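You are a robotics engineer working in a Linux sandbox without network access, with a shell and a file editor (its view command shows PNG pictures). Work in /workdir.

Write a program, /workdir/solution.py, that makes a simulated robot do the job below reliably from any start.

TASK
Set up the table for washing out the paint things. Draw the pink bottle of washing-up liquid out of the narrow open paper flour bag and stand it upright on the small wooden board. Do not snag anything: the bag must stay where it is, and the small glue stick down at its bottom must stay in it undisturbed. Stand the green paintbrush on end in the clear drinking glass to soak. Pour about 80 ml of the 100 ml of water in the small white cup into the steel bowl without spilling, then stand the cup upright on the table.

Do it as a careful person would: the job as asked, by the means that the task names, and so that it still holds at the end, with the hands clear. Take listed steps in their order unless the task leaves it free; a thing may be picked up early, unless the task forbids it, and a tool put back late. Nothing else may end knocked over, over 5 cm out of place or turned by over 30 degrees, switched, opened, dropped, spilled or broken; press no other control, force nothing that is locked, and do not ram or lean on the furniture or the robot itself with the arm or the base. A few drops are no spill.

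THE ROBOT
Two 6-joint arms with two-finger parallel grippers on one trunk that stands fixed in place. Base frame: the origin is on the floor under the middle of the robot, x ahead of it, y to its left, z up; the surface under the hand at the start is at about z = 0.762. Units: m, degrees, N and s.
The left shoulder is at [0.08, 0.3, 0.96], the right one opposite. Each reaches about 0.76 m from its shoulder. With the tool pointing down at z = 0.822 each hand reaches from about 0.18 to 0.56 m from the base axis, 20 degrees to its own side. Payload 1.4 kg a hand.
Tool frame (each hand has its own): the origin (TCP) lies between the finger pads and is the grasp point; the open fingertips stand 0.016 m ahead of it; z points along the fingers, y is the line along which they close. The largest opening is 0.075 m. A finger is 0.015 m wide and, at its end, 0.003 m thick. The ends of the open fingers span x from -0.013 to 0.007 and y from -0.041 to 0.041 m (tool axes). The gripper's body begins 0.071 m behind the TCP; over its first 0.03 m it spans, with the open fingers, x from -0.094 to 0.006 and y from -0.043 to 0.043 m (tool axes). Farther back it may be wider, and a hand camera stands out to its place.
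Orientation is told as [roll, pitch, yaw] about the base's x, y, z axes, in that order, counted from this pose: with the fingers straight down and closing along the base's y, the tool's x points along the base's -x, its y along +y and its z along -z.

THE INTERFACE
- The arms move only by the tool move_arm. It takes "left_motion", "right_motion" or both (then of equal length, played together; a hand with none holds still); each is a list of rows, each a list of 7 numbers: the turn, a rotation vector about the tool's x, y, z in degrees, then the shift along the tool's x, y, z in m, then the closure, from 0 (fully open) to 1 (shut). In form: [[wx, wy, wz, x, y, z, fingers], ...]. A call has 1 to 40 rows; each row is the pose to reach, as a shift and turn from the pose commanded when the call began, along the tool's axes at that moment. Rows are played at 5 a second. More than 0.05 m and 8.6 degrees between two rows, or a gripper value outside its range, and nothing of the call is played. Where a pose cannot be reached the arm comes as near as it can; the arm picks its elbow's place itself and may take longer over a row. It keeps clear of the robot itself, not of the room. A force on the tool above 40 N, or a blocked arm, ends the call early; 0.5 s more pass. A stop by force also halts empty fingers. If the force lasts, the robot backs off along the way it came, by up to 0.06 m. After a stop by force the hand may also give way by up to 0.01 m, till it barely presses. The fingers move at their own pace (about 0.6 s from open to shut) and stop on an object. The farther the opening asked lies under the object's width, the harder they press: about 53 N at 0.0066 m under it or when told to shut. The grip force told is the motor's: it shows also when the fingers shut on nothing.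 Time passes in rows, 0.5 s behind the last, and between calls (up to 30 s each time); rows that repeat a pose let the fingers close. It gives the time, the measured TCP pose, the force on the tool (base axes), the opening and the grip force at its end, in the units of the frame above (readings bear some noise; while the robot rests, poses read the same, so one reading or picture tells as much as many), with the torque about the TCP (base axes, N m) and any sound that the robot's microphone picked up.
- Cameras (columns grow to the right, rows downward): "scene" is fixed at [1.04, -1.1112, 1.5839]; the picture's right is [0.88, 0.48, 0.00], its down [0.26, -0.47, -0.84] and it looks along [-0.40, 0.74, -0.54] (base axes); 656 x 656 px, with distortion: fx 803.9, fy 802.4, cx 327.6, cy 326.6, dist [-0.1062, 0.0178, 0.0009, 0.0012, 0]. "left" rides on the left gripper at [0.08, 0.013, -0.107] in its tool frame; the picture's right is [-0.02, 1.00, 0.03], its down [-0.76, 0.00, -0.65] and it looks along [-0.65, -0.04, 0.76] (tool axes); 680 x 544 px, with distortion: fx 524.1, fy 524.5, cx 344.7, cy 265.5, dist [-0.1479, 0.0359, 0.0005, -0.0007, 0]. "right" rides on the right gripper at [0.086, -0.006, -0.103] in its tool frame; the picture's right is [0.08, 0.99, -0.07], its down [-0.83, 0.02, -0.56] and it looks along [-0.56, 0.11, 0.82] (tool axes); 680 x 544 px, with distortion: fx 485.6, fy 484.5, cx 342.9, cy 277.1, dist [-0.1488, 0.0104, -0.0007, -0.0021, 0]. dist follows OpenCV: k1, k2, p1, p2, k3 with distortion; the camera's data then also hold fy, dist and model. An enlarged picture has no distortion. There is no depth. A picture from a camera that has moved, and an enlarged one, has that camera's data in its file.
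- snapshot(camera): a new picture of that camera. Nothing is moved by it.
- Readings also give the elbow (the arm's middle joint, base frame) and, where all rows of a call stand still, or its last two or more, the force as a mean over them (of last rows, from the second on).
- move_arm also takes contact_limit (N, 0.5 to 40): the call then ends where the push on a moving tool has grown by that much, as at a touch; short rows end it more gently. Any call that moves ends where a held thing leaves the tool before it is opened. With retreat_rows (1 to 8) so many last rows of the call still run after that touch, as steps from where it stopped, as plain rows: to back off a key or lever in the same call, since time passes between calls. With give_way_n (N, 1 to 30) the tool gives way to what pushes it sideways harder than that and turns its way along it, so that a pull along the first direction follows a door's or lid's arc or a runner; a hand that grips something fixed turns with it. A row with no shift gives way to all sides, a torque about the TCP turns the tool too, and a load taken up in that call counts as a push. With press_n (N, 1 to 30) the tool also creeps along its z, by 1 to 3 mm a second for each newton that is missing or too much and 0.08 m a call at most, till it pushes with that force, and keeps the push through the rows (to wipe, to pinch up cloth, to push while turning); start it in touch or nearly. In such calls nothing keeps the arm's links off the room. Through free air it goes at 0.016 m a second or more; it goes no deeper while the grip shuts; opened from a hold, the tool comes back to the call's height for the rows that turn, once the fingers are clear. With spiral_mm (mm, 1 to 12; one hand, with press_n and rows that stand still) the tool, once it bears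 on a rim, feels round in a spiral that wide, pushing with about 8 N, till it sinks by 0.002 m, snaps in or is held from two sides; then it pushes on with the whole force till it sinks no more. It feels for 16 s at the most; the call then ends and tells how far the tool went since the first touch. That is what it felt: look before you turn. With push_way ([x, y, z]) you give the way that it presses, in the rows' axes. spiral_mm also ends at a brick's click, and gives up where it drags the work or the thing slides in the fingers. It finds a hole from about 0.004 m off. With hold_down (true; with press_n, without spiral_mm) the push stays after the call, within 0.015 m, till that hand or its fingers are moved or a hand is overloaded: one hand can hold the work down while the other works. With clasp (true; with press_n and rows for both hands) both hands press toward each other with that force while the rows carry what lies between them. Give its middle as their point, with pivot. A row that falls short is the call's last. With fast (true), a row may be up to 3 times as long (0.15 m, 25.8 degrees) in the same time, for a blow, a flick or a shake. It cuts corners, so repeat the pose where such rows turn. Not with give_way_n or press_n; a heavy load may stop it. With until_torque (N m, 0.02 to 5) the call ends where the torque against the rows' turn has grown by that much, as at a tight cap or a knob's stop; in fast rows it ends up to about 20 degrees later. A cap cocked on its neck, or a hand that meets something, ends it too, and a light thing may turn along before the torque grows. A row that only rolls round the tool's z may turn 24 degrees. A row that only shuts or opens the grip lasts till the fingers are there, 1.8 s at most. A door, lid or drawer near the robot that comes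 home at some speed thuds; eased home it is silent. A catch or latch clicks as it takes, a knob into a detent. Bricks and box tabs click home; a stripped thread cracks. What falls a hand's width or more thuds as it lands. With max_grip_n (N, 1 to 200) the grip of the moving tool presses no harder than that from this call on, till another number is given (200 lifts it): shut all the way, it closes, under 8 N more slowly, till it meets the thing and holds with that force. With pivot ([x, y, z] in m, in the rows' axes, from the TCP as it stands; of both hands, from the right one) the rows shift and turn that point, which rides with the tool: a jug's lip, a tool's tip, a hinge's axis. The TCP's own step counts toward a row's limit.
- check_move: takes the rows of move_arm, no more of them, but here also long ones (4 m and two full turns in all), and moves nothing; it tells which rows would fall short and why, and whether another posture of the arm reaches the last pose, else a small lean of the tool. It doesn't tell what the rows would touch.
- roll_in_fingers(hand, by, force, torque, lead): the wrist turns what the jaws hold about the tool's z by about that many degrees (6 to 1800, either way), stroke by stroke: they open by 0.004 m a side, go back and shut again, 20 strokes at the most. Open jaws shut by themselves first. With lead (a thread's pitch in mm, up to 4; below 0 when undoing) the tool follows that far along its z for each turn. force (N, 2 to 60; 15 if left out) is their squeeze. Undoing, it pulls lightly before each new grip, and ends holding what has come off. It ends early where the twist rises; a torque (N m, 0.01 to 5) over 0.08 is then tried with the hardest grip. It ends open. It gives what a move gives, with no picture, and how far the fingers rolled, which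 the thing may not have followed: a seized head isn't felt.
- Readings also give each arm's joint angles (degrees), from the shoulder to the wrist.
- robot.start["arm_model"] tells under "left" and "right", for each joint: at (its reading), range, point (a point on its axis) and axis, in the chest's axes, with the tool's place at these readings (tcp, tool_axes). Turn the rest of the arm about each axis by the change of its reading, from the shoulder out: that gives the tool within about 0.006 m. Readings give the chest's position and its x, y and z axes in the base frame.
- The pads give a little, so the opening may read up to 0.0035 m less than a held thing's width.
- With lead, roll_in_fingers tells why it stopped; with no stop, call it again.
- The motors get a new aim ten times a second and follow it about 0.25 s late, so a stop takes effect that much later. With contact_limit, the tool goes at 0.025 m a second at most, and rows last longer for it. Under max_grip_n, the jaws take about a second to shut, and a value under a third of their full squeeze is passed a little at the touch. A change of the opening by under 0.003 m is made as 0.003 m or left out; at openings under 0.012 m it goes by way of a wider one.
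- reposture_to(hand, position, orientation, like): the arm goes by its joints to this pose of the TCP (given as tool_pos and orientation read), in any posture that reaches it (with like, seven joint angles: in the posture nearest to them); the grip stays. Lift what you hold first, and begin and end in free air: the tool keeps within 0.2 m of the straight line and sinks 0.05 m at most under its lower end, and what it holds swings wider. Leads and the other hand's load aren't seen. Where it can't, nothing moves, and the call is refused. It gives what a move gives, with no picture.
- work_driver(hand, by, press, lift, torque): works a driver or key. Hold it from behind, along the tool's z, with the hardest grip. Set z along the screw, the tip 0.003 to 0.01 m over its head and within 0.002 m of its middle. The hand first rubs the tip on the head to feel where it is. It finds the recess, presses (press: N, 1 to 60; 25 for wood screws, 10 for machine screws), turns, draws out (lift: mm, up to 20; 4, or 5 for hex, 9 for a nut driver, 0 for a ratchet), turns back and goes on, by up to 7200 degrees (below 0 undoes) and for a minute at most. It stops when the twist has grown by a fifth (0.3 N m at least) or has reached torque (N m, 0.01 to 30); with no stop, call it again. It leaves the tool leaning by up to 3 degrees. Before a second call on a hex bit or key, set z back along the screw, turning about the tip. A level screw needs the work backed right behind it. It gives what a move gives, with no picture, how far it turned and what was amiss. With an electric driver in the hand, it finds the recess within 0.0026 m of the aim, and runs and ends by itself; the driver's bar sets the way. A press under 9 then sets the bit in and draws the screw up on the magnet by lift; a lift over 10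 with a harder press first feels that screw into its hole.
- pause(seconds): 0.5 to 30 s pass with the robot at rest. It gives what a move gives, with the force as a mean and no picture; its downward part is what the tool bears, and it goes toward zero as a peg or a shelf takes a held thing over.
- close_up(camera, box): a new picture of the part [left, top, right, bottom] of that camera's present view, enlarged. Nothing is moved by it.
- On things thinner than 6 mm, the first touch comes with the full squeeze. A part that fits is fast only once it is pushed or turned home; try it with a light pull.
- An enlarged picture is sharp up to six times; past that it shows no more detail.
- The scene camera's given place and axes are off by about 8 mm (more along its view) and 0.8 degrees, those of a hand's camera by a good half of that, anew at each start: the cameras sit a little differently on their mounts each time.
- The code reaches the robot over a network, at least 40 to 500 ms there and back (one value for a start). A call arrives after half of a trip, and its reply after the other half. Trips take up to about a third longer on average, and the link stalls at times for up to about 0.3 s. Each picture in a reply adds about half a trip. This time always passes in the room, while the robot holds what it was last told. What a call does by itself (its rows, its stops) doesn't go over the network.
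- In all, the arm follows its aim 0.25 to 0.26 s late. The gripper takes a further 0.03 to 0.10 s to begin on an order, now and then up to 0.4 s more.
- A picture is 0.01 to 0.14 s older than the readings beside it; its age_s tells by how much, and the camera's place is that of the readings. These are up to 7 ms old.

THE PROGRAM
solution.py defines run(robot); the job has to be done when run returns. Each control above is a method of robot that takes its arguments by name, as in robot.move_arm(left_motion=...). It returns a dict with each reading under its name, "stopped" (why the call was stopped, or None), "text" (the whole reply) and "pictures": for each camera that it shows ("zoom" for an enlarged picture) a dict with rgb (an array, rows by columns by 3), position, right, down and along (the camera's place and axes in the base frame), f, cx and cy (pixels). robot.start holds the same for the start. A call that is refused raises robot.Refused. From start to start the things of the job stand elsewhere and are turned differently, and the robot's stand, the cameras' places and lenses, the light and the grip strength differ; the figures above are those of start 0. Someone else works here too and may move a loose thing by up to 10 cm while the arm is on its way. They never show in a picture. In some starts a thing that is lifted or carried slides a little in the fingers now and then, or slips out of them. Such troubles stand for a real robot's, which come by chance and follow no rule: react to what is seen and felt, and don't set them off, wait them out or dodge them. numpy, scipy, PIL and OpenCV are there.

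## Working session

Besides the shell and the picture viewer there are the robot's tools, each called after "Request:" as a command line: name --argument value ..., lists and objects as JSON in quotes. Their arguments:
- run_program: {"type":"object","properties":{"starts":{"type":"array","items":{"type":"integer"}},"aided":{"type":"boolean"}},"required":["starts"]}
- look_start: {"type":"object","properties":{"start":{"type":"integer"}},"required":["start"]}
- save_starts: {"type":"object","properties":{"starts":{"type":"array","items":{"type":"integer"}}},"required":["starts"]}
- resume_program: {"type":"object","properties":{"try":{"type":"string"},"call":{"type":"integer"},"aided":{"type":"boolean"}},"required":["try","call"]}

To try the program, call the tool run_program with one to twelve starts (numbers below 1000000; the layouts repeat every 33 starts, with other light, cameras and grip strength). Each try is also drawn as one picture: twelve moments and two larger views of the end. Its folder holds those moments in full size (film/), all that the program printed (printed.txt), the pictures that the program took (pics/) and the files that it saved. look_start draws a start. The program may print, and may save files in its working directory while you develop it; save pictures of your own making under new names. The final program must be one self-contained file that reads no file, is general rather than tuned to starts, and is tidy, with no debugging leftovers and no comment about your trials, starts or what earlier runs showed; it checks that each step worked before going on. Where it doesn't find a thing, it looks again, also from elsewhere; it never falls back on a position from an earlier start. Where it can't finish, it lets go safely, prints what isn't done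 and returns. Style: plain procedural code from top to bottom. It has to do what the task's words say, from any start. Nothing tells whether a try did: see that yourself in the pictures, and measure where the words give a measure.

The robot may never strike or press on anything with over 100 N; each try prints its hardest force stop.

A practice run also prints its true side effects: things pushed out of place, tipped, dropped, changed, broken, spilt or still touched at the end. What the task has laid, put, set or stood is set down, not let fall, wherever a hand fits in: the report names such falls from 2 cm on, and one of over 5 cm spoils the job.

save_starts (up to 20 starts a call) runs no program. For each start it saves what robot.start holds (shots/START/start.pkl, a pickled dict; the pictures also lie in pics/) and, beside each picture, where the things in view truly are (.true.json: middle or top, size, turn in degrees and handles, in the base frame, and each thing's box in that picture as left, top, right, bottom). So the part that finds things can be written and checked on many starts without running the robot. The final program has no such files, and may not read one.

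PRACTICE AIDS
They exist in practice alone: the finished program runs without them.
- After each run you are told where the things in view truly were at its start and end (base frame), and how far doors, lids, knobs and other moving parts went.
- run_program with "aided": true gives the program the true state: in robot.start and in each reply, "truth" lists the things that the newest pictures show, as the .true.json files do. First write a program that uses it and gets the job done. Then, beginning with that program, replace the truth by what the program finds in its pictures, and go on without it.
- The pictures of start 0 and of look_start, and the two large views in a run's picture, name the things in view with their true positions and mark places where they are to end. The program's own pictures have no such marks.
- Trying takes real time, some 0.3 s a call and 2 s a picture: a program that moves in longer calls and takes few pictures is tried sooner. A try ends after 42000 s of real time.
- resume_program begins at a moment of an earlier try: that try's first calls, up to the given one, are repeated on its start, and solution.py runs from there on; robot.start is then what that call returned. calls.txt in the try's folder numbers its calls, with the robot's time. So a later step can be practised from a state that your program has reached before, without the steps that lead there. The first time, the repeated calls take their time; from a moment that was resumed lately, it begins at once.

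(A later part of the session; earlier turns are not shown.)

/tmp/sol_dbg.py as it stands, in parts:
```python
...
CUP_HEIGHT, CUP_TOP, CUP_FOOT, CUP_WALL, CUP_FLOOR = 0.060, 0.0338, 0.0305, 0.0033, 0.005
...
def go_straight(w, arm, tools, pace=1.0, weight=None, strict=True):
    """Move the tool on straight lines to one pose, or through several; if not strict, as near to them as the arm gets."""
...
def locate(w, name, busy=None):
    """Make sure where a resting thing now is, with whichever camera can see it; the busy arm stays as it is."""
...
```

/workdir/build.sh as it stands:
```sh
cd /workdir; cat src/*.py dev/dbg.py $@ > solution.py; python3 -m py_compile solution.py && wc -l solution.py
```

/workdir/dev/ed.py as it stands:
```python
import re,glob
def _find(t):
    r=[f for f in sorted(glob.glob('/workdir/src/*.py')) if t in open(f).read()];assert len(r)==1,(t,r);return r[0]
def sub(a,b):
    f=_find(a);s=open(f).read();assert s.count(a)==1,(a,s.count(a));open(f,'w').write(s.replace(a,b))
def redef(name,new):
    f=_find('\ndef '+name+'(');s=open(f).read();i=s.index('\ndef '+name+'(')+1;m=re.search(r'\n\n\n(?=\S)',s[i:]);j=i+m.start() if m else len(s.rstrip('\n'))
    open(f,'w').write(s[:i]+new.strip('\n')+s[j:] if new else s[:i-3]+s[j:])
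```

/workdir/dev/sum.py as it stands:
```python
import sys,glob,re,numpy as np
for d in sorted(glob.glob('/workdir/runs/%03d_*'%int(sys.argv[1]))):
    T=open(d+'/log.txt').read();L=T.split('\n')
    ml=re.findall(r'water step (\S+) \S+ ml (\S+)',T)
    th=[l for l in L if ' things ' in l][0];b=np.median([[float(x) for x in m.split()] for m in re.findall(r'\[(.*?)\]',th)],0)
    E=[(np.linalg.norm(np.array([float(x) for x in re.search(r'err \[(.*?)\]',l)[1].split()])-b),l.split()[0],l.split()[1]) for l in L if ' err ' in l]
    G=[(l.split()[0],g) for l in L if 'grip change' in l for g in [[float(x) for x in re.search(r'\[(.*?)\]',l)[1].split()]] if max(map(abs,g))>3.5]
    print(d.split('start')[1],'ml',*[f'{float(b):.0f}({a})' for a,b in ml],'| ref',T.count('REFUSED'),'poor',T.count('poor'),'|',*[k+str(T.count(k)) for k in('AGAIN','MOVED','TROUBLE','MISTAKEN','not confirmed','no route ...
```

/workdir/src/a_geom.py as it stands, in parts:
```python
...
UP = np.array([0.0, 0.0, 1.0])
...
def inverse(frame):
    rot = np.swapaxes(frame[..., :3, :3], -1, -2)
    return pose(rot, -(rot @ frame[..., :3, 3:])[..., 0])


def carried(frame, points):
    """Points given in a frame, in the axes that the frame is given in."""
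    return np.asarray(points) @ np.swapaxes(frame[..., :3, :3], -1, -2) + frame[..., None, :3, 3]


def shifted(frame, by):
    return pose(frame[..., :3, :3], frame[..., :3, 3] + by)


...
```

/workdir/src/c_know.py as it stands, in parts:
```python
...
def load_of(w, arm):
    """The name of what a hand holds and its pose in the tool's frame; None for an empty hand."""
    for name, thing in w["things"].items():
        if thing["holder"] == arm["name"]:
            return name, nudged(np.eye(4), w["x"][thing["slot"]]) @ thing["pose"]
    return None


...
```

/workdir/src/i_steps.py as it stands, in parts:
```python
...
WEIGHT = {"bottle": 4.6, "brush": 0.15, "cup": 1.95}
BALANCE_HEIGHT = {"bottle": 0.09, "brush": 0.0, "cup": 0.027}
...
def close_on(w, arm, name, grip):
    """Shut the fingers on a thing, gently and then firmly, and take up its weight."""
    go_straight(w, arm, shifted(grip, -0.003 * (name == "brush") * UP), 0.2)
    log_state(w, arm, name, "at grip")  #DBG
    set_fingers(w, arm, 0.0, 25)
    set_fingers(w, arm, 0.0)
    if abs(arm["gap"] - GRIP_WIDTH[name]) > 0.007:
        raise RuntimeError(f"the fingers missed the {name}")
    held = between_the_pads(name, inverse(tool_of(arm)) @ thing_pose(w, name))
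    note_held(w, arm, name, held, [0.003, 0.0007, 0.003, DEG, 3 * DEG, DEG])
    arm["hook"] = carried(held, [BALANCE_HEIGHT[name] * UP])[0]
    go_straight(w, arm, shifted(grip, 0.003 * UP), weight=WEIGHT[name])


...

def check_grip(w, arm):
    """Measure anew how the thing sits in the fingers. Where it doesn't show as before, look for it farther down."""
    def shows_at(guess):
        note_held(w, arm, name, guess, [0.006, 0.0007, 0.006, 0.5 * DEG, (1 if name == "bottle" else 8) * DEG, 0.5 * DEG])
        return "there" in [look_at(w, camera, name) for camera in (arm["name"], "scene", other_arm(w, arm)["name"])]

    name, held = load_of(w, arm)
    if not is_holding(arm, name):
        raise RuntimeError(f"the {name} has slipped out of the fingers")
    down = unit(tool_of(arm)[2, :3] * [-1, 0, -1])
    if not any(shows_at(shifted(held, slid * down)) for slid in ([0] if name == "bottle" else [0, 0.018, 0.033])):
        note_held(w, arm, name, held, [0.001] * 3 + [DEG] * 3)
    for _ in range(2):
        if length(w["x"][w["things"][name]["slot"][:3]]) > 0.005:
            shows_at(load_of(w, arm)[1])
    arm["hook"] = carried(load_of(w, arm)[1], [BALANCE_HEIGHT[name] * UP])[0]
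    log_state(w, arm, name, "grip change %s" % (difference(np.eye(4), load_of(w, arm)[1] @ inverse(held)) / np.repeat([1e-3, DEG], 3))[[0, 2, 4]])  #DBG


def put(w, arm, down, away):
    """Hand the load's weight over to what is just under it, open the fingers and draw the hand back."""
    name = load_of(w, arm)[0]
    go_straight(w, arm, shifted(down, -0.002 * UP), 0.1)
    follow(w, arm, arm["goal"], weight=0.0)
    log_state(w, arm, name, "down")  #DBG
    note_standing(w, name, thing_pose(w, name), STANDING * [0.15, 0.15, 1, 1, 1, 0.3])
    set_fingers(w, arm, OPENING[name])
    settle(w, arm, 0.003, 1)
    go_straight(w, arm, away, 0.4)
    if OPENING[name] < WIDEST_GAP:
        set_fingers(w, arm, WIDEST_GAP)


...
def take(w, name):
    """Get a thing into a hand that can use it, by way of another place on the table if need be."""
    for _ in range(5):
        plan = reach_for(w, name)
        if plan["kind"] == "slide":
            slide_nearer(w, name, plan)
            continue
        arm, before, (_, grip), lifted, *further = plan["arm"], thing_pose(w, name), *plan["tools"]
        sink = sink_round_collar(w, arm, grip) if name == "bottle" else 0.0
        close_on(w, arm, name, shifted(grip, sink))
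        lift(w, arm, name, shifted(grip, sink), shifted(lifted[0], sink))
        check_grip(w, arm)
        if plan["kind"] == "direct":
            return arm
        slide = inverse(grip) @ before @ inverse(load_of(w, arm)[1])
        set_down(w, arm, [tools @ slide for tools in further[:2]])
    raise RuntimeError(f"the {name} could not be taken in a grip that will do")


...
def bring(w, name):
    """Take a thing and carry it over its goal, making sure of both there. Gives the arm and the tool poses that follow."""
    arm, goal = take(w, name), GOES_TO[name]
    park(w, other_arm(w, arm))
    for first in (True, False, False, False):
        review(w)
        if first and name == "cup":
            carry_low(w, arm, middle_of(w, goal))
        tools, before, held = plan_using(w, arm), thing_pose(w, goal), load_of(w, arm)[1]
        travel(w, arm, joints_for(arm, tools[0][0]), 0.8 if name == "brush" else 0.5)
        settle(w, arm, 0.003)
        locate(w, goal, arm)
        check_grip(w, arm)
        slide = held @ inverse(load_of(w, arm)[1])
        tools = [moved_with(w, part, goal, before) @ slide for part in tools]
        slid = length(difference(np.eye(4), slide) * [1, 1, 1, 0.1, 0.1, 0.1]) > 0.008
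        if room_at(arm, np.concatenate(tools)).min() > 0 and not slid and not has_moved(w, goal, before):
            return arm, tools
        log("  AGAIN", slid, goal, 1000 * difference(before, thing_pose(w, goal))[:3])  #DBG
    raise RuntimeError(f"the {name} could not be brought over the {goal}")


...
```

```bash
cd /workdir && python3 - <<'E'
exec(open('dev/ed.py').read())
sub('''    arm["hook"] = carried(held, [BALANCE_HEIGHT[name] * UP])[0]
    go_straight(w, arm, shifted(grip, 0.003 * UP), weight=WEIGHT[name])''','''    arm["hook"], arm["gripped_at"] = carried(held, [BALANCE_HEIGHT[name] * UP])[0], inverse(held)[2, 3]
    go_straight(w, arm, shifted(grip, 0.003 * UP), weight=WEIGHT[name])''')
sub('''        check_grip(w, arm)
    if inverse(load_of(w, arm)[1])[2, 3] > CUP_HEIGHT + 0.005:
        raise RuntimeError("the cup has slid too far in the fingers")
''','''        require_safe_grip(w, arm)
''')
sub('''def put(w, arm, down, away):''','''def require_safe_grip(w, arm):
    """Check the grip. A full cup that has slid far down may fall, so it has to be set down and taken anew."""
    check_grip(w, arm)
    name, held = load_of(w, arm)
    if name == "cup" and inverse(held)[2, 3] > arm["gripped_at"] + 0.015:
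        raise RuntimeError("the cup has slid down in the fingers")


def put(w, arm, down, away):''')
sub('''shifted(lifted[0], sink))
        check_grip(w, arm)''','''shifted(lifted[0], sink))
        require_safe_grip(w, arm)''')
sub('''        locate(w, goal, arm)
        check_grip(w, arm)''','''        locate(w, goal, arm)
        require_safe_grip(w, arm)''')
E
bash build.sh; cat dev/dbg.py
```

```text
2094 solution.py

import pickle as _pk, time as _time
_OUT=[];_LOG=[];_MOV=[];_FIT=[];_TR={}
_NM={"washing-up liquid":'bottle',"breakfast board":'board',"paintbrush":'brush',"glass":'glass',"paint cup":'cup',"steel bowl":'bowl',"bag of flour":'bag'}
np.set_printoptions(precision=1,suppress=True,linewidth=200)
_T=[0.]
def log(*a):
    _OUT.append('%3.0f '%_T[0]+' '.join(('%.2f'%x if isinstance(x,float) else ' '.join(str(x).split()) if isinstance(x,np.ndarray) else str(x)) for x in a));open('log.txt','w').write('\n'.join(_OUT)+'\n')
def log_move(w,a,reply,n):
    _T[0]=reply['time'];hand=a['name']
    _MOV.append(dict(hand=hand,t=reply['time'],n=n,order=a['order'].copy(),read=a['read'].copy(),goal=a['goal'].copy(),q=a['q'].copy(),way=a['way'].copy(),weight=a['weight'],hook=np.array(a['hook']),gap=a['gap'],force=reply[hand+'_force'],told=a['told'],drag=a['drag'].copy()))
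    odd=[l for l in reply['text'].split('\n') if not l.startswith(('left_','right_','chest','time')) and 'joints allow' not in l]
    if odd: log('  !!',odd)
def truths(r): return {_NM.get(t['name'],t['name']):t for t in r.get('truth') or [] if 'centre' in t}
def log_start(w): _TR.update(truths(w['robot'].start))
def log_pic(w,cam,r):
    p=dict(list(r['pictures'].values())[0],camera=cam);p['rgb']=cv2.imencode('.jpg',p['rgb'][...,::-1],[cv2.IMWRITE_JPEG_QUALITY,97,cv2.IMWRITE_JPEG_SAMPLING_FACTOR,cv2.IMWRITE_JPEG_SAMPLING_FACTOR_444])[1];_TR.update(truths(r))
    _LOG.append(dict(cam=cam,pic=p,truth=truths(r),t=_T[0],w=_pk.dumps({k:v for k,v in w.items() if k not in("robot","lenses","certainty","legs")})))
def log_fit(w,p,n,f):
    if not f: log('    .',len(_LOG)-1,p['camera'],n,'none');return
    view,at,wt=f['dbg'];W=240;im=np.clip(view['rgb'],0,255).astype(np.uint8);s=W/im.shape[0];im=cv2.resize(im,(W,W),interpolation=cv2.INTER_AREA)
    for a,k in zip(at,wt): cv2.circle(im,tuple(int(v) for v in np.round(((a+.5)*s-.5)*8)),5,(0,255,255) if k>.5 else (255,0,0),-1,cv2.LINE_AA,3)
    _FIT.append(dict(i=len(_LOG)-1,n=n,cam=p['camera'],found=f['found'],im=cv2.imencode('.jpg',im)[1]))
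    if f['found']<=GOOD_FIT: log('    .',len(_LOG)-1,p['camera'],n,'poor',float(f['found']))
_add=add_sighting
def add_sighting(w,p,n,f):
    ok=_add(w,p,n,f)
    if n!='fingers': _FIT[-1].update(ok=ok,misfit=f['misfit'])
    log('    .',len(_LOG)-1,p['camera'],n,float(f['found']),'misfit %.0f'%f['misfit'],'' if ok else 'REFUSED');return ok
_MID=dict(bottle=.1125,board=.006,brush=0,glass=.048,cup=.03,bowl=.046,bag=.094)
def _err(w,n): return 1000*(carried(thing_pose(w,n),[[0,0,_MID[n]]])[0]-_TR[n]['centre']) if n in _TR else 1000*thing_pose(w,n)[:3,3]
def log_things(w): log('things',*[x for n in w['things'] for x in (n,np.round(_err(w,n)).astype(int))])
def log_state(w,a,n,tag):
    o=[]
    if _TR:
        take_picture(w,'scene',middle_of(w,n),.2)
        if n in _LOG[-1]['truth']: o=['#%d'%(len(_LOG)-1),'err',_err(w,n),'tilt',_TR[n]['tilt'],'%.0f'%(np.arccos(min(thing_pose(w,n)[2,2],1))/DEG)]+(['bag',_TR['bag']['centre'],_TR['bag']['tilt']] if n=='bottle' and 'bag' in _TR else [])
    log('  ',tag,'off',difference(tool_at(a,a['goal']),tool_of(a))/np.repeat([1e-3,DEG],3),'gap %.1f'%(1000*a['gap']),*o)
def log_save(w):
    log('end; pictures',len(_LOG),'moves',len(_MOV),'cpu',_time.process_time())
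    _pk.dump(dict(pics=_LOG,moves=_MOV,fits=_FIT,lenses=w['lenses']),open('log.pkl','wb'))
def log_pour(w,arm,c):
    d=-c[-1][2,:3]*[1,1,0];lip=carried(c,[unit(d)*CUP_TOP+UP*.06])[:,0]-thing_pose(w,'bowl')[:3,3];g=inverse(load_of(w,arm)[1])
    log('  pour psi %.0f'%(((heading(d)-heading(g[:3,2]))/DEG+180)%360-180),'lip',lip[1]*1000,lip[-1,2]*1000,'grip',g[:3,3]*1000,'pitch %.0f'%(np.arcsin(-g[2,2])/DEG))
_run=run;_W=[];_ls=log_start
def log_start(w): _W.append(w);_ls(w)
_print=print
def print(s):
    if not s.startswith('Done'): _print(s[:150])
def run(robot):
    try: _run(robot)
    except Exception:
        import traceback;log(traceback.format_exc());_print('CRASH')
    log_save(_W[0])
```

Request:
run_program --starts '[201]' --aided true

```text
start 201: the program ran to its end; ended at 330 s after 234 calls; force stops 0; side effects: none; picture: runs/028_start201/film.png
truly, at the start (base frame, m): washing-up liquid middle [0.596, -0.433, 0.868], turned -137.0 degrees; breakfast board middle [0.62, -0.215, 0.759], turned -156.0 degrees; paintbrush middle [0.409, -0.376, 0.759], turned 84.0 degrees; glass top [0.546, -0.568, 0.762], turned -75.0 degrees; paint cup middle [0.13, -0.603, 0.783], turned 152.0 degrees; steel bowl middle [0.312, -0.786, 0.799], turned 126.0 degrees; glass middle [0.546, -0.568, 0.801], turned -75.0 degrees; bag of flour middle [0.585, -0.443, 0.847], turned -137.0 degrees
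truly, at the end (base frame, m): washing-up liquid middle [0.621, -0.215, 0.877], turned -114.0 degrees; breakfast board middle [0.62, -0.215, 0.759], turned -156.0 degrees; paintbrush middle [0.569, -0.585, 0.852], turned 149.0 degrees; glass top [0.546, -0.568, 0.762], turned -75.0 degrees; paint cup middle [0.133, -0.603, 0.783], turned 126.0 degrees; steel bowl middle [0.312, -0.786, 0.799], turned 126.0 degrees; wall table top [1.11, -1.088, 0.753], turned -133.0 degrees; bag of flour middle [0.585, -0.443, 0.847], turned -137.0 degrees
```

```bash
cd /workdir && python3 dev/sum.py 28 && grep -n "require_safe_grip" solution.py
```

```text
201 ml 99(0.19) 18(0.18) | ref 1 poor 6 | not confirmed1 | err 265:grip:16 315:down:5 | slides 265:18,8,-2 272:-15,-7,-1
1704:def require_safe_grip(w, arm):
1770:        require_safe_grip(w, arm)
1788:        require_safe_grip(w, arm)
1803:        require_safe_grip(w, arm)
```

Request:
run_program --starts '[203,207,210,211,215,229,198,227,225,218,219,206]' --aided true

```text
start 203: the program ran to its end; ended at 505 s after 323 calls; force stops 0; side effects: none; picture: runs/029_start203/film.png
truly, at the start (base frame, m): washing-up liquid middle [0.695, 0.078, 0.873], turned -95.0 degrees; breakfast board middle [0.77, 0.28, 0.764], turned -96.0 degrees; paintbrush middle [0.535, -0.094, 0.764], turned 113.0 degrees; glass top [0.503, -0.233, 0.767], turned -102.0 degrees; paint cup middle [0.815, -0.176, 0.788], turned -142.0 degrees; steel bowl middle [0.685, -0.394, 0.804], turned -8.0 degrees; glass middle [0.503, -0.233, 0.806], turned -102.0 degrees; bag of flour middle [0.693, 0.063, 0.852], turned -95.0 degrees
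truly, at the end (base frame, m): washing-up liquid middle [0.774, 0.277, 0.882], turned -78.0 degrees; breakfast board middle [0.77, 0.28, 0.764], turned -96.0 degrees; paintbrush middle [0.515, -0.26, 0.857], turned 112.0 degrees; glass top [0.503, -0.233, 0.767], turned -102.0 degrees; paint cup middle [0.716, -0.159, 0.788], turned -125.0 degrees; steel bowl middle [0.685, -0.394, 0.804], turned -8.0 degrees; wall table top [1.476, -0.064, 0.758], turned -91.0 degrees; glass middle [0.503, -0.233, 0.806], turned -102.0 degrees

start 207: the program ran to its end; ended at 513 s after 346 calls; force stops 0; side effects: none; picture: runs/029_start207/film.png
truly, at the start (base frame, m): washing-up liquid middle [0.618, 0.275, 0.872], turned -87.0 degrees; breakfast board middle [0.615, 0.408, 0.763], turned -80.0 degrees; paintbrush middle [0.491, 0.113, 0.763], turned 29.0 degrees; glass top [0.396, -0.262, 0.766], turned 29.0 degrees; paint cup middle [0.654, 0.15, 0.787], turned -105.0 degrees; steel bowl middle [0.746, -0.103, 0.803], turned 37.0 degrees; glass middle [0.396, -0.262, 0.805], turned 29.0 degrees; bag of flour middle [0.619, 0.26, 0.851], turned -87.0 degrees
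truly, at the end (base frame, m): washing-up liquid middle [0.618, 0.409, 0.881], turned -74.0 degrees; breakfast board middle [0.615, 0.408, 0.763], turned -80.0 degrees; paintbrush middle [0.407, -0.235, 0.856], turned -110.0 degrees; glass top [0.396, -0.262, 0.766], turned 29.0 degrees; paint cup middle [0.567, 0.089, 0.787], turned -79.0 degrees; steel bowl middle [0.746, -0.103, 0.803], turned 37.0 degrees; wall table top [1.616, 0.106, 0.757], turned -84.0 degrees; glass middle [0.396, -0.262, 0.805], turned 29.0 degrees; bag of flour middle [0.619, 0.26, 0.851], turned -87.0 degrees
Trouble: the cup has slid down in the fingers.

start 210: the program ran to its end; ended at 445 s after 267 calls; force stops 0; side effects: none; picture: runs/029_start210/film.png
truly, at the start (base frame, m): washing-up liquid middle [0.502, -0.284, 0.88], turned -133.0 degrees; breakfast board middle [0.514, 0.002, 0.77], turned -135.0 degrees; paintbrush middle [0.267, -0.297, 0.771], turned 24.0 degrees; glass top [0.1, -0.636, 0.773], turned -59.0 degrees; paint cup middle [0.51, -0.472, 0.794], turned -154.0 degrees; steel bowl middle [0.284, -0.519, 0.81], turned -134.0 degrees; bag of flour middle [0.492, -0.295, 0.858], turned -133.0 degrees; glass middle [0.1, -0.636, 0.812], turned -59.0 degrees
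truly, at the end (base frame, m): washing-up liquid middle [0.516, 0.005, 0.889], turned -102.0 degrees; breakfast board middle [0.514, 0.002, 0.77], turned -135.0 degrees; paintbrush middle [0.128, -0.645, 0.864], turned 167.0 degrees; glass top [0.1, -0.636, 0.773], turned -59.0 degrees; paint cup middle [0.512, -0.473, 0.794], turned -154.0 degrees; steel bowl middle [0.284, -0.519, 0.81], turned -134.0 degrees; wall table top [1.231, -1.065, 0.764], turned -129.0 degrees; bag of flour middle [0.492, -0.295, 0.858], turned -133.0 degrees
Trouble: there is no clear way for the right arm.

start 211: the program ran to its end; ended at 322 s after 264 calls; force stops 0; side effects: none; picture: runs/029_start211/film.png
truly, at the start (base frame, m): washing-up liquid middle [0.577, 0.167, 0.882], turned -44.0 degrees; breakfast board middle [0.452, 0.293, 0.772], turned 140.0 degrees; paintbrush middle [0.457, 0.035, 0.773], turned 89.0 degrees; glass top [0.762, 0.175, 0.775], turned -70.0 degrees; paint cup middle [0.789, -0.332, 0.796], turned 44.0 degrees; steel bowl middle [0.701, -0.078, 0.812], turned -49.0 degrees; bag of flour middle [0.587, 0.157, 0.86], turned -44.0 degrees; glass middle [0.762, 0.175, 0.814], turned -70.0 degrees
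truly, at the end (base frame, m): washing-up liquid middle [0.456, 0.294, 0.891], turned -30.0 degrees; breakfast board middle [0.452, 0.293, 0.772], turned 140.0 degrees; paintbrush middle [0.778, 0.152, 0.865], turned 126.0 degrees; glass top [0.762, 0.175, 0.775], turned -70.0 degrees; paint cup middle [0.782, -0.316, 0.796], turned 49.0 degrees; steel bowl middle [0.701, -0.078, 0.812], turned -49.0 degrees; wall table top [1.365, 0.781, 0.766], turned -40.0 degrees; bag of flour middle [0.587, 0.157, 0.86], turned -44.0 degrees

start 215: the program ran to its end; ended at 469 s after 290 calls; force stops 0; side effects: none; picture: runs/029_start215/film.png
truly, at the start (base frame, m): washing-up liquid middle [0.647, 0.099, 0.869], turned -93.0 degrees; breakfast board middle [0.656, 0.336, 0.759], turned -165.0 degrees; paintbrush middle [0.438, -0.076, 0.76], turned -127.0 degrees; glass top [0.475, -0.41, 0.762], turned -17.0 degrees; paint cup middle [0.763, -0.006, 0.783], turned 94.0 degrees; steel bowl middle [0.754, -0.243, 0.799], turned -17.0 degrees; glass middle [0.475, -0.41, 0.801], turned -17.0 degrees; bag of flour middle [0.646, 0.084, 0.847], turned -93.0 degrees
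truly, at the end (base frame, m): washing-up liquid middle [0.657, 0.337, 0.878], turned -70.0 degrees; breakfast board middle [0.656, 0.336, 0.759], turned -165.0 degrees; paintbrush middle [0.499, -0.394, 0.854], turned -138.0 degrees; glass top [0.475, -0.41, 0.762], turned -17.0 degrees; paint cup middle [0.705, -0.048, 0.783], turned 134.0 degrees; steel bowl middle [0.754, -0.243, 0.799], turned -17.0 degrees; wall table top [1.564, -0.02, 0.753], turned -89.0 degrees; glass middle [0.475, -0.41, 0.801], turned -17.0 degrees

start 229: the program ran to its end; ended at 482 s after 275 calls; force stops 0; side effects: none; picture: runs/029_start229/film.png
truly, at the start (base frame, m): washing-up liquid middle [0.608, 0.222, 0.885], turned -93.0 degrees; breakfast board middle [0.689, 0.386, 0.776], turned 113.0 degrees; paintbrush middle [0.48, 0.236, 0.776], turned 125.0 degrees; glass top [0.505, -0.225, 0.779], turned 81.0 degrees; paint cup middle [0.693, 0.066, 0.8], turned 165.0 degrees; steel bowl middle [0.732, -0.188, 0.816], turned -8.0 degrees; glass middle [0.505, -0.225, 0.818], turned 81.0 degrees; bag of flour middle [0.607, 0.207, 0.864], turned -93.0 degrees
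truly, at the end (base frame, m): washing-up liquid middle [0.691, 0.386, 0.894], turned -75.0 degrees; breakfast board middle [0.689, 0.386, 0.776], turned 113.0 degrees; paintbrush middle [0.523, -0.247, 0.869], turned 131.0 degrees; glass top [0.505, -0.225, 0.779], turned 81.0 degrees; paint cup middle [0.652, 0.031, 0.8], turned 169.0 degrees; steel bowl middle [0.732, -0.188, 0.816], turned -8.0 degrees; wall table top [1.587, 0.001, 0.77], turned -89.0 degrees; glass middle [0.505, -0.225, 0.818], turned 81.0 degrees; bag of flour middle [0.607, 0.207, 0.864], turned -93.0 degrees

start 198: the program ran to its end; ended at 474 s after 375 calls; force stops 0; side effects: none; picture: runs/029_start198/film.png
truly, at the start (base frame, m): washing-up liquid middle [0.626, 0.025, 0.878], turned -85.0 degrees; breakfast board middle [0.724, 0.238, 0.768], turned -26.0 degrees; paintbrush middle [0.442, -0.113, 0.769], turned -154.0 degrees; glass top [0.419, -0.296, 0.771], turned 50.0 degrees; paint cup middle [0.652, -0.131, 0.792], turned -92.0 degrees; steel bowl middle [0.794, -0.268, 0.808], turned -100.0 degrees; glass middle [0.419, -0.296, 0.81], turned 50.0 degrees; bag of flour middle [0.628, 0.01, 0.856], turned -85.0 degrees
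truly, at the end (base frame, m): washing-up liquid middle [0.725, 0.238, 0.887], turned -66.0 degrees; breakfast board middle [0.724, 0.238, 0.768], turned -26.0 degrees; paintbrush middle [0.439, -0.276, 0.862], turned -135.0 degrees; glass top [0.419, -0.296, 0.771], turned 50.0 degrees; paint cup middle [0.652, -0.131, 0.792], turned -92.0 degrees; steel bowl middle [0.751, -0.275, 0.808], turned -97.0 degrees; wall table top [1.603, 0.216, 0.762], turned -81.0 degrees; glass middle [0.419, -0.296, 0.81], turned 50.0 degrees
Trouble: the brush can't be brought to its place in this grip.
Trouble: the brush can't be brought to its place in this grip.

start 227: the program ran to its end; ended at 571 s after 332 calls; force stops 0; side effects: spilled 5 ml or g; something was spilt; picture: runs/029_start227/film.png
truly, at the start (base frame, m): washing-up liquid middle [0.635, 0.021, 0.884], turned -85.0 degrees; breakfast board middle [0.63, 0.195, 0.774], turned -84.0 degrees; paintbrush middle [0.452, -0.129, 0.775], turned 28.0 degrees; glass top [0.747, -0.056, 0.777], turned -61.0 degrees; paint cup middle [0.567, -0.435, 0.799], turned 19.0 degrees; steel bowl middle [0.831, -0.317, 0.815], turned 50.0 degrees; bag of flour middle [0.637, 0.006, 0.862], turned -85.0 degrees; glass middle [0.747, -0.056, 0.817], turned -61.0 degrees
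truly, at the end (base frame, m): washing-up liquid middle [0.632, 0.193, 0.893], turned -71.0 degrees; breakfast board middle [0.63, 0.195, 0.774], turned -84.0 degrees; paintbrush middle [0.761, -0.083, 0.87], turned 114.0 degrees; glass top [0.747, -0.056, 0.777], turned -61.0 degrees; paint cup middle [0.569, -0.435, 0.799], turned -26.0 degrees; steel bowl middle [0.794, -0.322, 0.815], turned 42.0 degrees; wall table top [1.636, -0.057, 0.768], turned -81.0 degrees

start 225: the program ran to its end; ended at 392 s after 286 calls; force stops 0; side effects: none; picture: runs/029_start225/film.png
truly, at the start (base frame, m): washing-up liquid middle [0.551, 0.098, 0.874], turned -89.0 degrees; breakfast board middle [0.406, 0.255, 0.765], turned 77.0 degrees; paintbrush middle [0.439, 0.032, 0.765], turned -61.0 degrees; paint cup middle [0.687, 0.027, 0.789], turned 9.0 degrees; steel bowl middle [0.646, -0.312, 0.805], turned -161.0 degrees; glass middle [0.35, -0.252, 0.807], turned 86.0 degrees; bag of flour middle [0.551, 0.083, 0.853], turned -89.0 degrees
truly, at the end (base frame, m): washing-up liquid middle [0.41, 0.255, 0.883], turned -70.0 degrees; breakfast board middle [0.406, 0.255, 0.765], turned 77.0 degrees; paintbrush middle [0.378, -0.263, 0.858], turned 154.0 degrees; paint cup middle [0.674, -0.029, 0.789], turned -20.0 degrees; steel bowl middle [0.646, -0.312, 0.805], turned -161.0 degrees; wall table top [1.542, -0.013, 0.759], turned -85.0 degrees; glass middle [0.35, -0.252, 0.807], turned 86.0 degrees; bag of flour middle [0.551, 0.083, 0.853], turned -89.0 degrees

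start 218: the program ran to its end; ended at 430 s after 369 calls; force stops 0; side effects: none; picture: runs/029_start218/film.png
truly, at the start (base frame, m): washing-up liquid middle [0.639, 0.053, 0.871], turned -95.0 degrees; breakfast board middle [0.698, 0.234, 0.762], turned 51.0 degrees; paintbrush middle [0.428, -0.122, 0.762], turned -126.0 degrees; glass top [0.607, -0.083, 0.765], turned -162.0 degrees; paint cup middle [0.398, -0.452, 0.786], turned -85.0 degrees; steel bowl middle [0.719, -0.368, 0.802], turned 11.0 degrees; glass middle [0.607, -0.083, 0.804], turned -162.0 degrees; bag of flour middle [0.637, 0.038, 0.85], turned -95.0 degrees
truly, at the end (base frame, m): washing-up liquid middle [0.707, 0.233, 0.88], turned -75.0 degrees; breakfast board middle [0.698, 0.234, 0.762], turned 51.0 degrees; paintbrush middle [0.636, -0.083, 0.856], turned 172.0 degrees; glass top [0.607, -0.083, 0.765], turned -162.0 degrees; paint cup middle [0.556, -0.411, 0.786], turned -36.0 degrees; steel bowl middle [0.719, -0.368, 0.802], turned 11.0 degrees; wall table top [1.541, -0.103, 0.756], turned -91.0 degrees
Trouble: the cup has slid down in the fingers.
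Trouble: the cup has slid down in the fingers.

start 219: the program ran to its end; ended at 300 s after 243 calls; force stops 0; side effects: none; picture: runs/029_start219/film.png
truly, at the start (base frame, m): washing-up liquid middle [0.679, 0.031, 0.88], turned -95.0 degrees; breakfast board middle [0.739, 0.324, 0.77], turned -43.0 degrees; paintbrush middle [0.514, -0.124, 0.771], turned -69.0 degrees; glass top [0.44, -0.31, 0.773], turned -134.0 degrees; paint cup middle [0.701, -0.183, 0.795], turned 170.0 degrees; steel bowl middle [0.724, -0.379, 0.811], turned 16.0 degrees; glass middle [0.44, -0.31, 0.813], turned -134.0 degrees; bag of flour middle [0.677, 0.016, 0.858], turned -95.0 degrees
truly, at the end (base frame, m): washing-up liquid middle [0.744, 0.324, 0.889], turned -75.0 degrees; breakfast board middle [0.739, 0.324, 0.77], turned -43.0 degrees; paintbrush middle [0.469, -0.305, 0.864], turned -170.0 degrees; glass top [0.44, -0.31, 0.773], turned -134.0 degrees; paint cup middle [0.704, -0.182, 0.795], turned 161.0 degrees; steel bowl middle [0.724, -0.379, 0.811], turned 16.0 degrees; wall table top [1.578, -0.129, 0.764], turned -92.0 degrees; glass middle [0.44, -0.31, 0.813], turned -134.0 degrees

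start 206: the program ran to its end; ended at 290 s after 229 calls; force stops 0; side effects: none; picture: runs/029_start206/film.png
truly, at the start (base frame, m): washing-up liquid middle [0.588, -0.012, 0.881], turned -88.0 degrees; breakfast board middle [0.511, 0.255, 0.771], turned 154.0 degrees; paintbrush middle [0.459, -0.119, 0.772], turned -51.0 degrees; glass top [0.624, -0.153, 0.774], turned -61.0 degrees; paint cup middle [0.415, -0.343, 0.795], turned -97.0 degrees; steel bowl middle [0.638, -0.433, 0.811], turned -154.0 degrees; glass middle [0.624, -0.153, 0.813], turned -61.0 degrees; bag of flour middle [0.589, -0.027, 0.859], turned -88.0 degrees
truly, at the end (base frame, m): washing-up liquid middle [0.511, 0.258, 0.89], turned -63.0 degrees; breakfast board middle [0.511, 0.255, 0.771], turned 154.0 degrees; paintbrush middle [0.653, -0.147, 0.864], turned -168.0 degrees; glass top [0.624, -0.153, 0.774], turned -61.0 degrees; paint cup middle [0.418, -0.342, 0.795], turned -100.0 degrees; steel bowl middle [0.638, -0.433, 0.811], turned -154.0 degrees; wall table top [1.576, 0.067, 0.765], turned -85.0 degrees; glass middle [0.624, -0.153, 0.813], turned -61.0 degrees
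```

```bash
cd /workdir && python3 dev/sum.py 29; grep -h "pour psi" runs/029_*/log.txt; cat lg
```

```text
198 ml 99(0.19) 19(0.16) | ref 3 poor 12 | AGAIN1 TROUBLE2 slide1 | err 350:slid:10 226:down:8 | slides 216:1,11,6 275:5,-0,-0
203 ml 99(0.16) 42(0.02) | ref 0 poor 5 | slide1 | err 334:slid:8 321:pinched:5 | slides
206 ml 99(0.20) 19(0.18) | ref 3 poor 3 | | err 254:poured:13 251:grip:12 | slides
207 ml 99(0.21) 99(0.24) 20(0.19) | ref 0 poor 6 | TROUBLE1 slide1 | err 333:lifted:25 251:pinched:4 | slides 333:24,6,2
210 ml 99(0.20) 17(0.15) | ref 1 poor 4 | TROUBLE1 not confirmed1 no route1 | err 251:grip:8 269:grip:4 | slides 251:2,7,0 269:-1,-4,-1
211 ml 99(0.21) 21(0.20) | ref 1 poor 4 | | err 171:leaning:4 284:poured:3 | slides 158:4,-2,0
215 ml 99(0.21) 34(0.02) | ref 0 poor 6 | slide1 | err 311:slid:11 297:pinched:11 | slides
218 ml 99(0.19) 99(0.19) 98(0.17) 19(0.16) | ref 0 poor 26 | TROUBLE2 | err 286:lifted:24 73:draw:7 | slides 157:-4,1,0 229:17,18,1 286:18,12,1
219 ml 99(0.20) 19(0.18) | ref 0 poor 2 | | err 155:grip:6 94:grip:6 | slides
225 ml 99(0.21) 31(0.02) | ref 6 poor 7 | not confirmed2 slide1 | err 379:down:16 352:poured:15 | slides 159:-5,3,0
227 ml 99(0.20) 19(0.19) | ref 0 poor 9 | relay1 slide1 | err 386:pinched:13 394:slid:10 | slides
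229 ml 100(0.23) 20(0.15) | ref 0 poor 6 | slide1 | err 192:lifted:5 410:grip:4 | slides
408   pour psi 59 lip [-35.7 2.8 134.8] 124.11 grip [-2.6 -3.4 21.5] pitch 38
418   pour psi 47 lip [-15.8 -7.6 149.2] 93.38 grip [ 0.5 -0.2 24.5] pitch 39
229   pour psi 40 lip [ -9. -0.8 128. ] 100.71 grip [ 2.7 0.4 21.4] pitch 45
438   pour psi -61 lip [-56.8 -12.5 161.3] 124.43 grip [-5.4 3.3 19.7] pitch 39
370   pour psi -8 lip [ 3.4 5.4 128.4] 92.22 grip [-0.7 0.2 21.9] pitch 63
257   pour psi 48 lip [-21.9 -18.5 149.4] 110.19 grip [-2.9 4.6 44.4] pitch 26
386   pour psi -58 lip [-45.9 1.5 154.2] 120.10 grip [ 1.2 -4. 19.6] pitch 38
362   pour psi -58 lip [-13.7 6.3 125.9] 104.29 grip [-5.1 -0.6 21.6] pitch 38
233   pour psi -52 lip [-31.6 14.1 150.5] 116.37 grip [-0.2 -0.5 23. ] pitch 37
325   pour psi -52 lip [ -1.8 3.1 118.8] 89.29 grip [ 2.9 -0.2 19.4] pitch 41
484   pour psi 72 lip [-71. -7.4 166.7] 135.36 grip [-5. -5.4 25.9] pitch 34
394   pour psi 53 lip [-57.4 -13.9 166. ] 129.20 grip [-0.7 0.7 28.6] pitch 38
#!/bin/bash
# lg 8_18 [t0 t1] [all]
r=${1%_*};s=${1#*_};f=/workdir/runs/$(printf %03d $r)_start$s/log.txt
if [ -n "$4" ]; then cat $f; else grep -v '     \. ' $f; fi | awk -v a=${2:-0} -v b=${3:-9999} '($1+0>=a && $1+0<=b) || ($1+0==0 && a==0)' | sed 's/  */ /g' | cut -c1-190
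```

```bash
cd /workdir && ./lg 29_227 300 600; echo; ./lg 29_198 110 280; echo; ./lg 29_210 0 500 | grep -B6 -A3 TROUBLE
```

```text
317 leaning off [ 1. 0.9 3.6 -0.2 -0.8 0.1] gap 10.8 #84 err [-1.6 2.6 1.9] tilt 88 94
338 == pour_water
342 level picture 90
342 water step 0.20 43.75 ml 99.15
348 plan bowl right 4.95 slide [ -3.1 72.4 36.8 20.3 113.1 62.7]
375 at wall off [ 1.8 -1.9 1.3 0. -0.7 -0.1] gap 74.9 #100 err [-1.5 1.9 0.3] tilt 0 0
386 pinched off [-0.2 -2.5 5.1 -0.3 -0.3 -0.1] gap 3.4 #101 err [-8.5 7.9 -1.7] tilt 4 0
394 slid off [ 0.3 -5.4 1.5 -0.3 -0.4 -0.5] gap 3.4 #102 err [-8.4 5. -2.5] tilt 4 0
408 plan cup right 12.27 direct [-24.8 49.9 92.1 -0.1 47.3 -40.4]
444 at grip off [-0.8 1.1 -1.8 0.1 0.3 0.1] gap 75.0 #112 err [-1.5 1.9 0.6] tilt 0 0
452 extra weight 0.11
456 lifted off [ 1.2 -0.9 0.4 -0.3 -0.5 -0.1] gap 61.9 #113 err [-1.8 0.2 0.7] tilt 1 1
456 grip change [-1.7 1.8 0.2] off [ 1.2 -0.9 0.5 -0.3 -0.5 -0.1] gap 61.9 #116 err [0.2 1.7 1. ] tilt 1 1
464 low 8 [72.3 35. -2.9]
465 grip change [ 0.4 -0.9 0.1] off [-0.1 0.3 -2.3 -0. 0.3 -0.1] gap 61.9 #121 err [-0.4 1.3 0.7] tilt 1 1
479 grip change [0.2 1.1 0.2] off [ 1.1 1.9 1.2 -0. -0. 0.2] gap 61.9 #125 err [-1.7 1.9 1. ] tilt 0 0
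484 pour psi 72 lip [-71. -7.4 166.7] 135.36 grip [-5. -5.4 25.9] pitch 34
488 grip change [-0.2 0.4 -0.1] off [ 1.1 -1.5 2.1 0.3 0.1 -0.3] gap 61.9 #129 err [-1. 1.2 1.9] tilt 17 18
501 grip change [-0.6 -0.7 0.1] off [ 3.6 -0.2 11.5 -0.1 -1.4 0.1] gap 61.7 #133 err [-0.8 1.4 1.5] tilt 40 40
513 grip change [ 1. 0.6 -0.1] off [-0.6 -0.5 0. -0.1 0.2 -0.2] gap 61.7 #137 err [-1.2 1.9 1.7] tilt 60 60
519 grip change [-0.3 0.5 0.2] off [ 0.7 0.6 -2. 0.3 -0. 0.1] gap 61.7 #141 err [-1.3 1.8 1.7] tilt 66 66
527 poured 66.6 off [-0.4 -1.7 -0.1 -0.1 0.2 -0.4] gap 61.7 #142 err [-0.6 1.3 1.8] tilt 66 67
540 grip change [-0.5 -0.7 -0. ] off [-0.7 0. -5.1 -0.3 0.4 -0.2] gap 61.7 #145 err [-1.1 1.8 1.8] tilt 0 1
558 down off [ 0. -0.7 1. -0.3 -0.1 -0.2] gap 61.7 #148 err [-1.6 1.5 0.1] tilt 0 1
568 level picture 150
568 water step 0.19 13.00 ml 19.24
571 end; pictures 151 moves 180 cpu 87.37

111 == brush_into_glass
111 plan brush right 7.08 direct [19.6 64.2 55.6 63.4 71.1 -6.3]
141 at grip off [ 2.9 -1.2 9.6 0.2 -0.3 -0.2] gap 39.9 #58 err [ 0. 1.6 -1. ] tilt 0 0
149 lifted off [-1.3 -0.3 -1.1 -0.2 0.5 -0.1] gap 10.8 #59 err [-1.3 1.2 3.2] tilt 4 1
149 grip change [ 0. 2.2 -1. ] off [-1.3 -0.3 -1.1 -0.2 0.5 -0.1] gap 10.8 #61 err [-1.5 2.1 0.6] tilt 4 0
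158 grip change [-1.1 0.3 1.7] off [ 0.1 -1. -1. -0.2 0.3 0. ] gap 10.8 #67 err [ 1.8 -1.8 4.1] tilt 89 89
158 AGAIN False glass [-0.2 -0.4 0.2]
158 TROUBLE brush_into_glass the brush can't be brought to its place in this grip
158 grip change [-0.8 1. -0. ] off [ 0.1 -1. -1. -0.2 0.3 0. ] gap 10.8 #72 err [ 2.5 -2.4 5.4] tilt 89 88
174 down off [-1.2 0.3 1. 0.5 0.2 -0.2] gap 10.8 #73 err [ 2.2 -2.3 -2.2] tilt 5 1
184 == brush_into_glass
184 plan brush right 2.47 direct [-10.7 61.3 60.7 57.7 84.6 56.6]
208 at grip off [0.2 0.6 4. 0. 0.3 0. ] gap 39.9 #83 err [-0.5 -0.7 0.9] tilt 13 0
216 lifted off [ 0.3 1.5 -2.6 -0.3 -0. 0.1] gap 11.1 #84 err [-0.2 -0. 1.4] tilt 22 1
216 grip change [ 1.3 10.8 6.1] off [ 0.3 1.5 -2.6 -0.3 -0. 0.1] gap 11.1 #88 err [-1. 2.8 -4. ] tilt 22 6
216 TROUBLE brush_into_glass the brush can't be brought to its place in this grip
216 grip change [0. 0. 0.] off [ 0.3 1.5 -2.6 -0.3 -0. 0.1] gap 11.1 #94 err [-1. 2.7 -4. ] tilt 22 6
226 down off [ 0.2 0.2 2.8 -0.1 0.1 -0.3] gap 10.8 #95 err [-0.2 1.4 -7.5] tilt 21 0
236 == brush_into_glass
236 plan brush right 2.36 direct [-10.6 60.5 62.6 57.4 83.9 58.9]
259 at grip off [ 1.2 -0.2 4.5 0.1 -0.6 -0. ] gap 39.9 #105 err [-0.6 -1.3 0.6] tilt 13 0
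266 lifted off [-1.9 1.4 -1.7 0.1 0.6 0.1] gap 11.4 #106 err [ 0.5 -0.8 1.2] tilt 12 1
266 grip change [ 0. -0.2 0.2] off [-1.9 1.4 -1.7 0.1 0.6 0.1] gap 11.4 #108 err [ 0.3 -0.9 1.6] tilt 12 1
275 grip change [ 4.6 -0.5 -0.4] off [-0.2 -0.1 0. 0.1 0.1 0.1] gap 11.4 #114 err [-1.6 0.6 -2.3] tilt 90 90

132 == brush_into_glass
132 plan brush right 31.60 direct [ 5.5 1.2 156. 18.1 96.4 -19.4]
166 at grip off [-0.8 0.6 4.8 0.1 0.4 -0. ] gap 39.4 #51 err [-1.1 -0.8 1. ] tilt 0 0
176 lifted off [-2.1 0.7 -1. 0.5 0.4 -0. ] gap 10.9 #52 err [-0.5 -1.9 0.6] tilt 15 2
176 grip change [-0.2 0.3 -0.7] off [-2.1 0.7 -1. 0.5 0.4 -0. ] gap 10.9 #54 err [-0.2 -1.7 0.9] tilt 15 2
176 no route; rising
187 TROUBLE brush_into_glass there is no clear way for the right arm
187 grip change [0.5 1.2 0.3] off [-1.4 0.1 -1.2 0.2 0.1 0.1] gap 10.9 #58 err [-1.2 -0.9 0.4] tilt 15 2
202 down off [ 1.1 1. 0.1 0.2 -0.2 0.3] gap 10.9 #59 err [-0.3 -1.7 -0.6] tilt 17 0
214 == brush_into_glass
```

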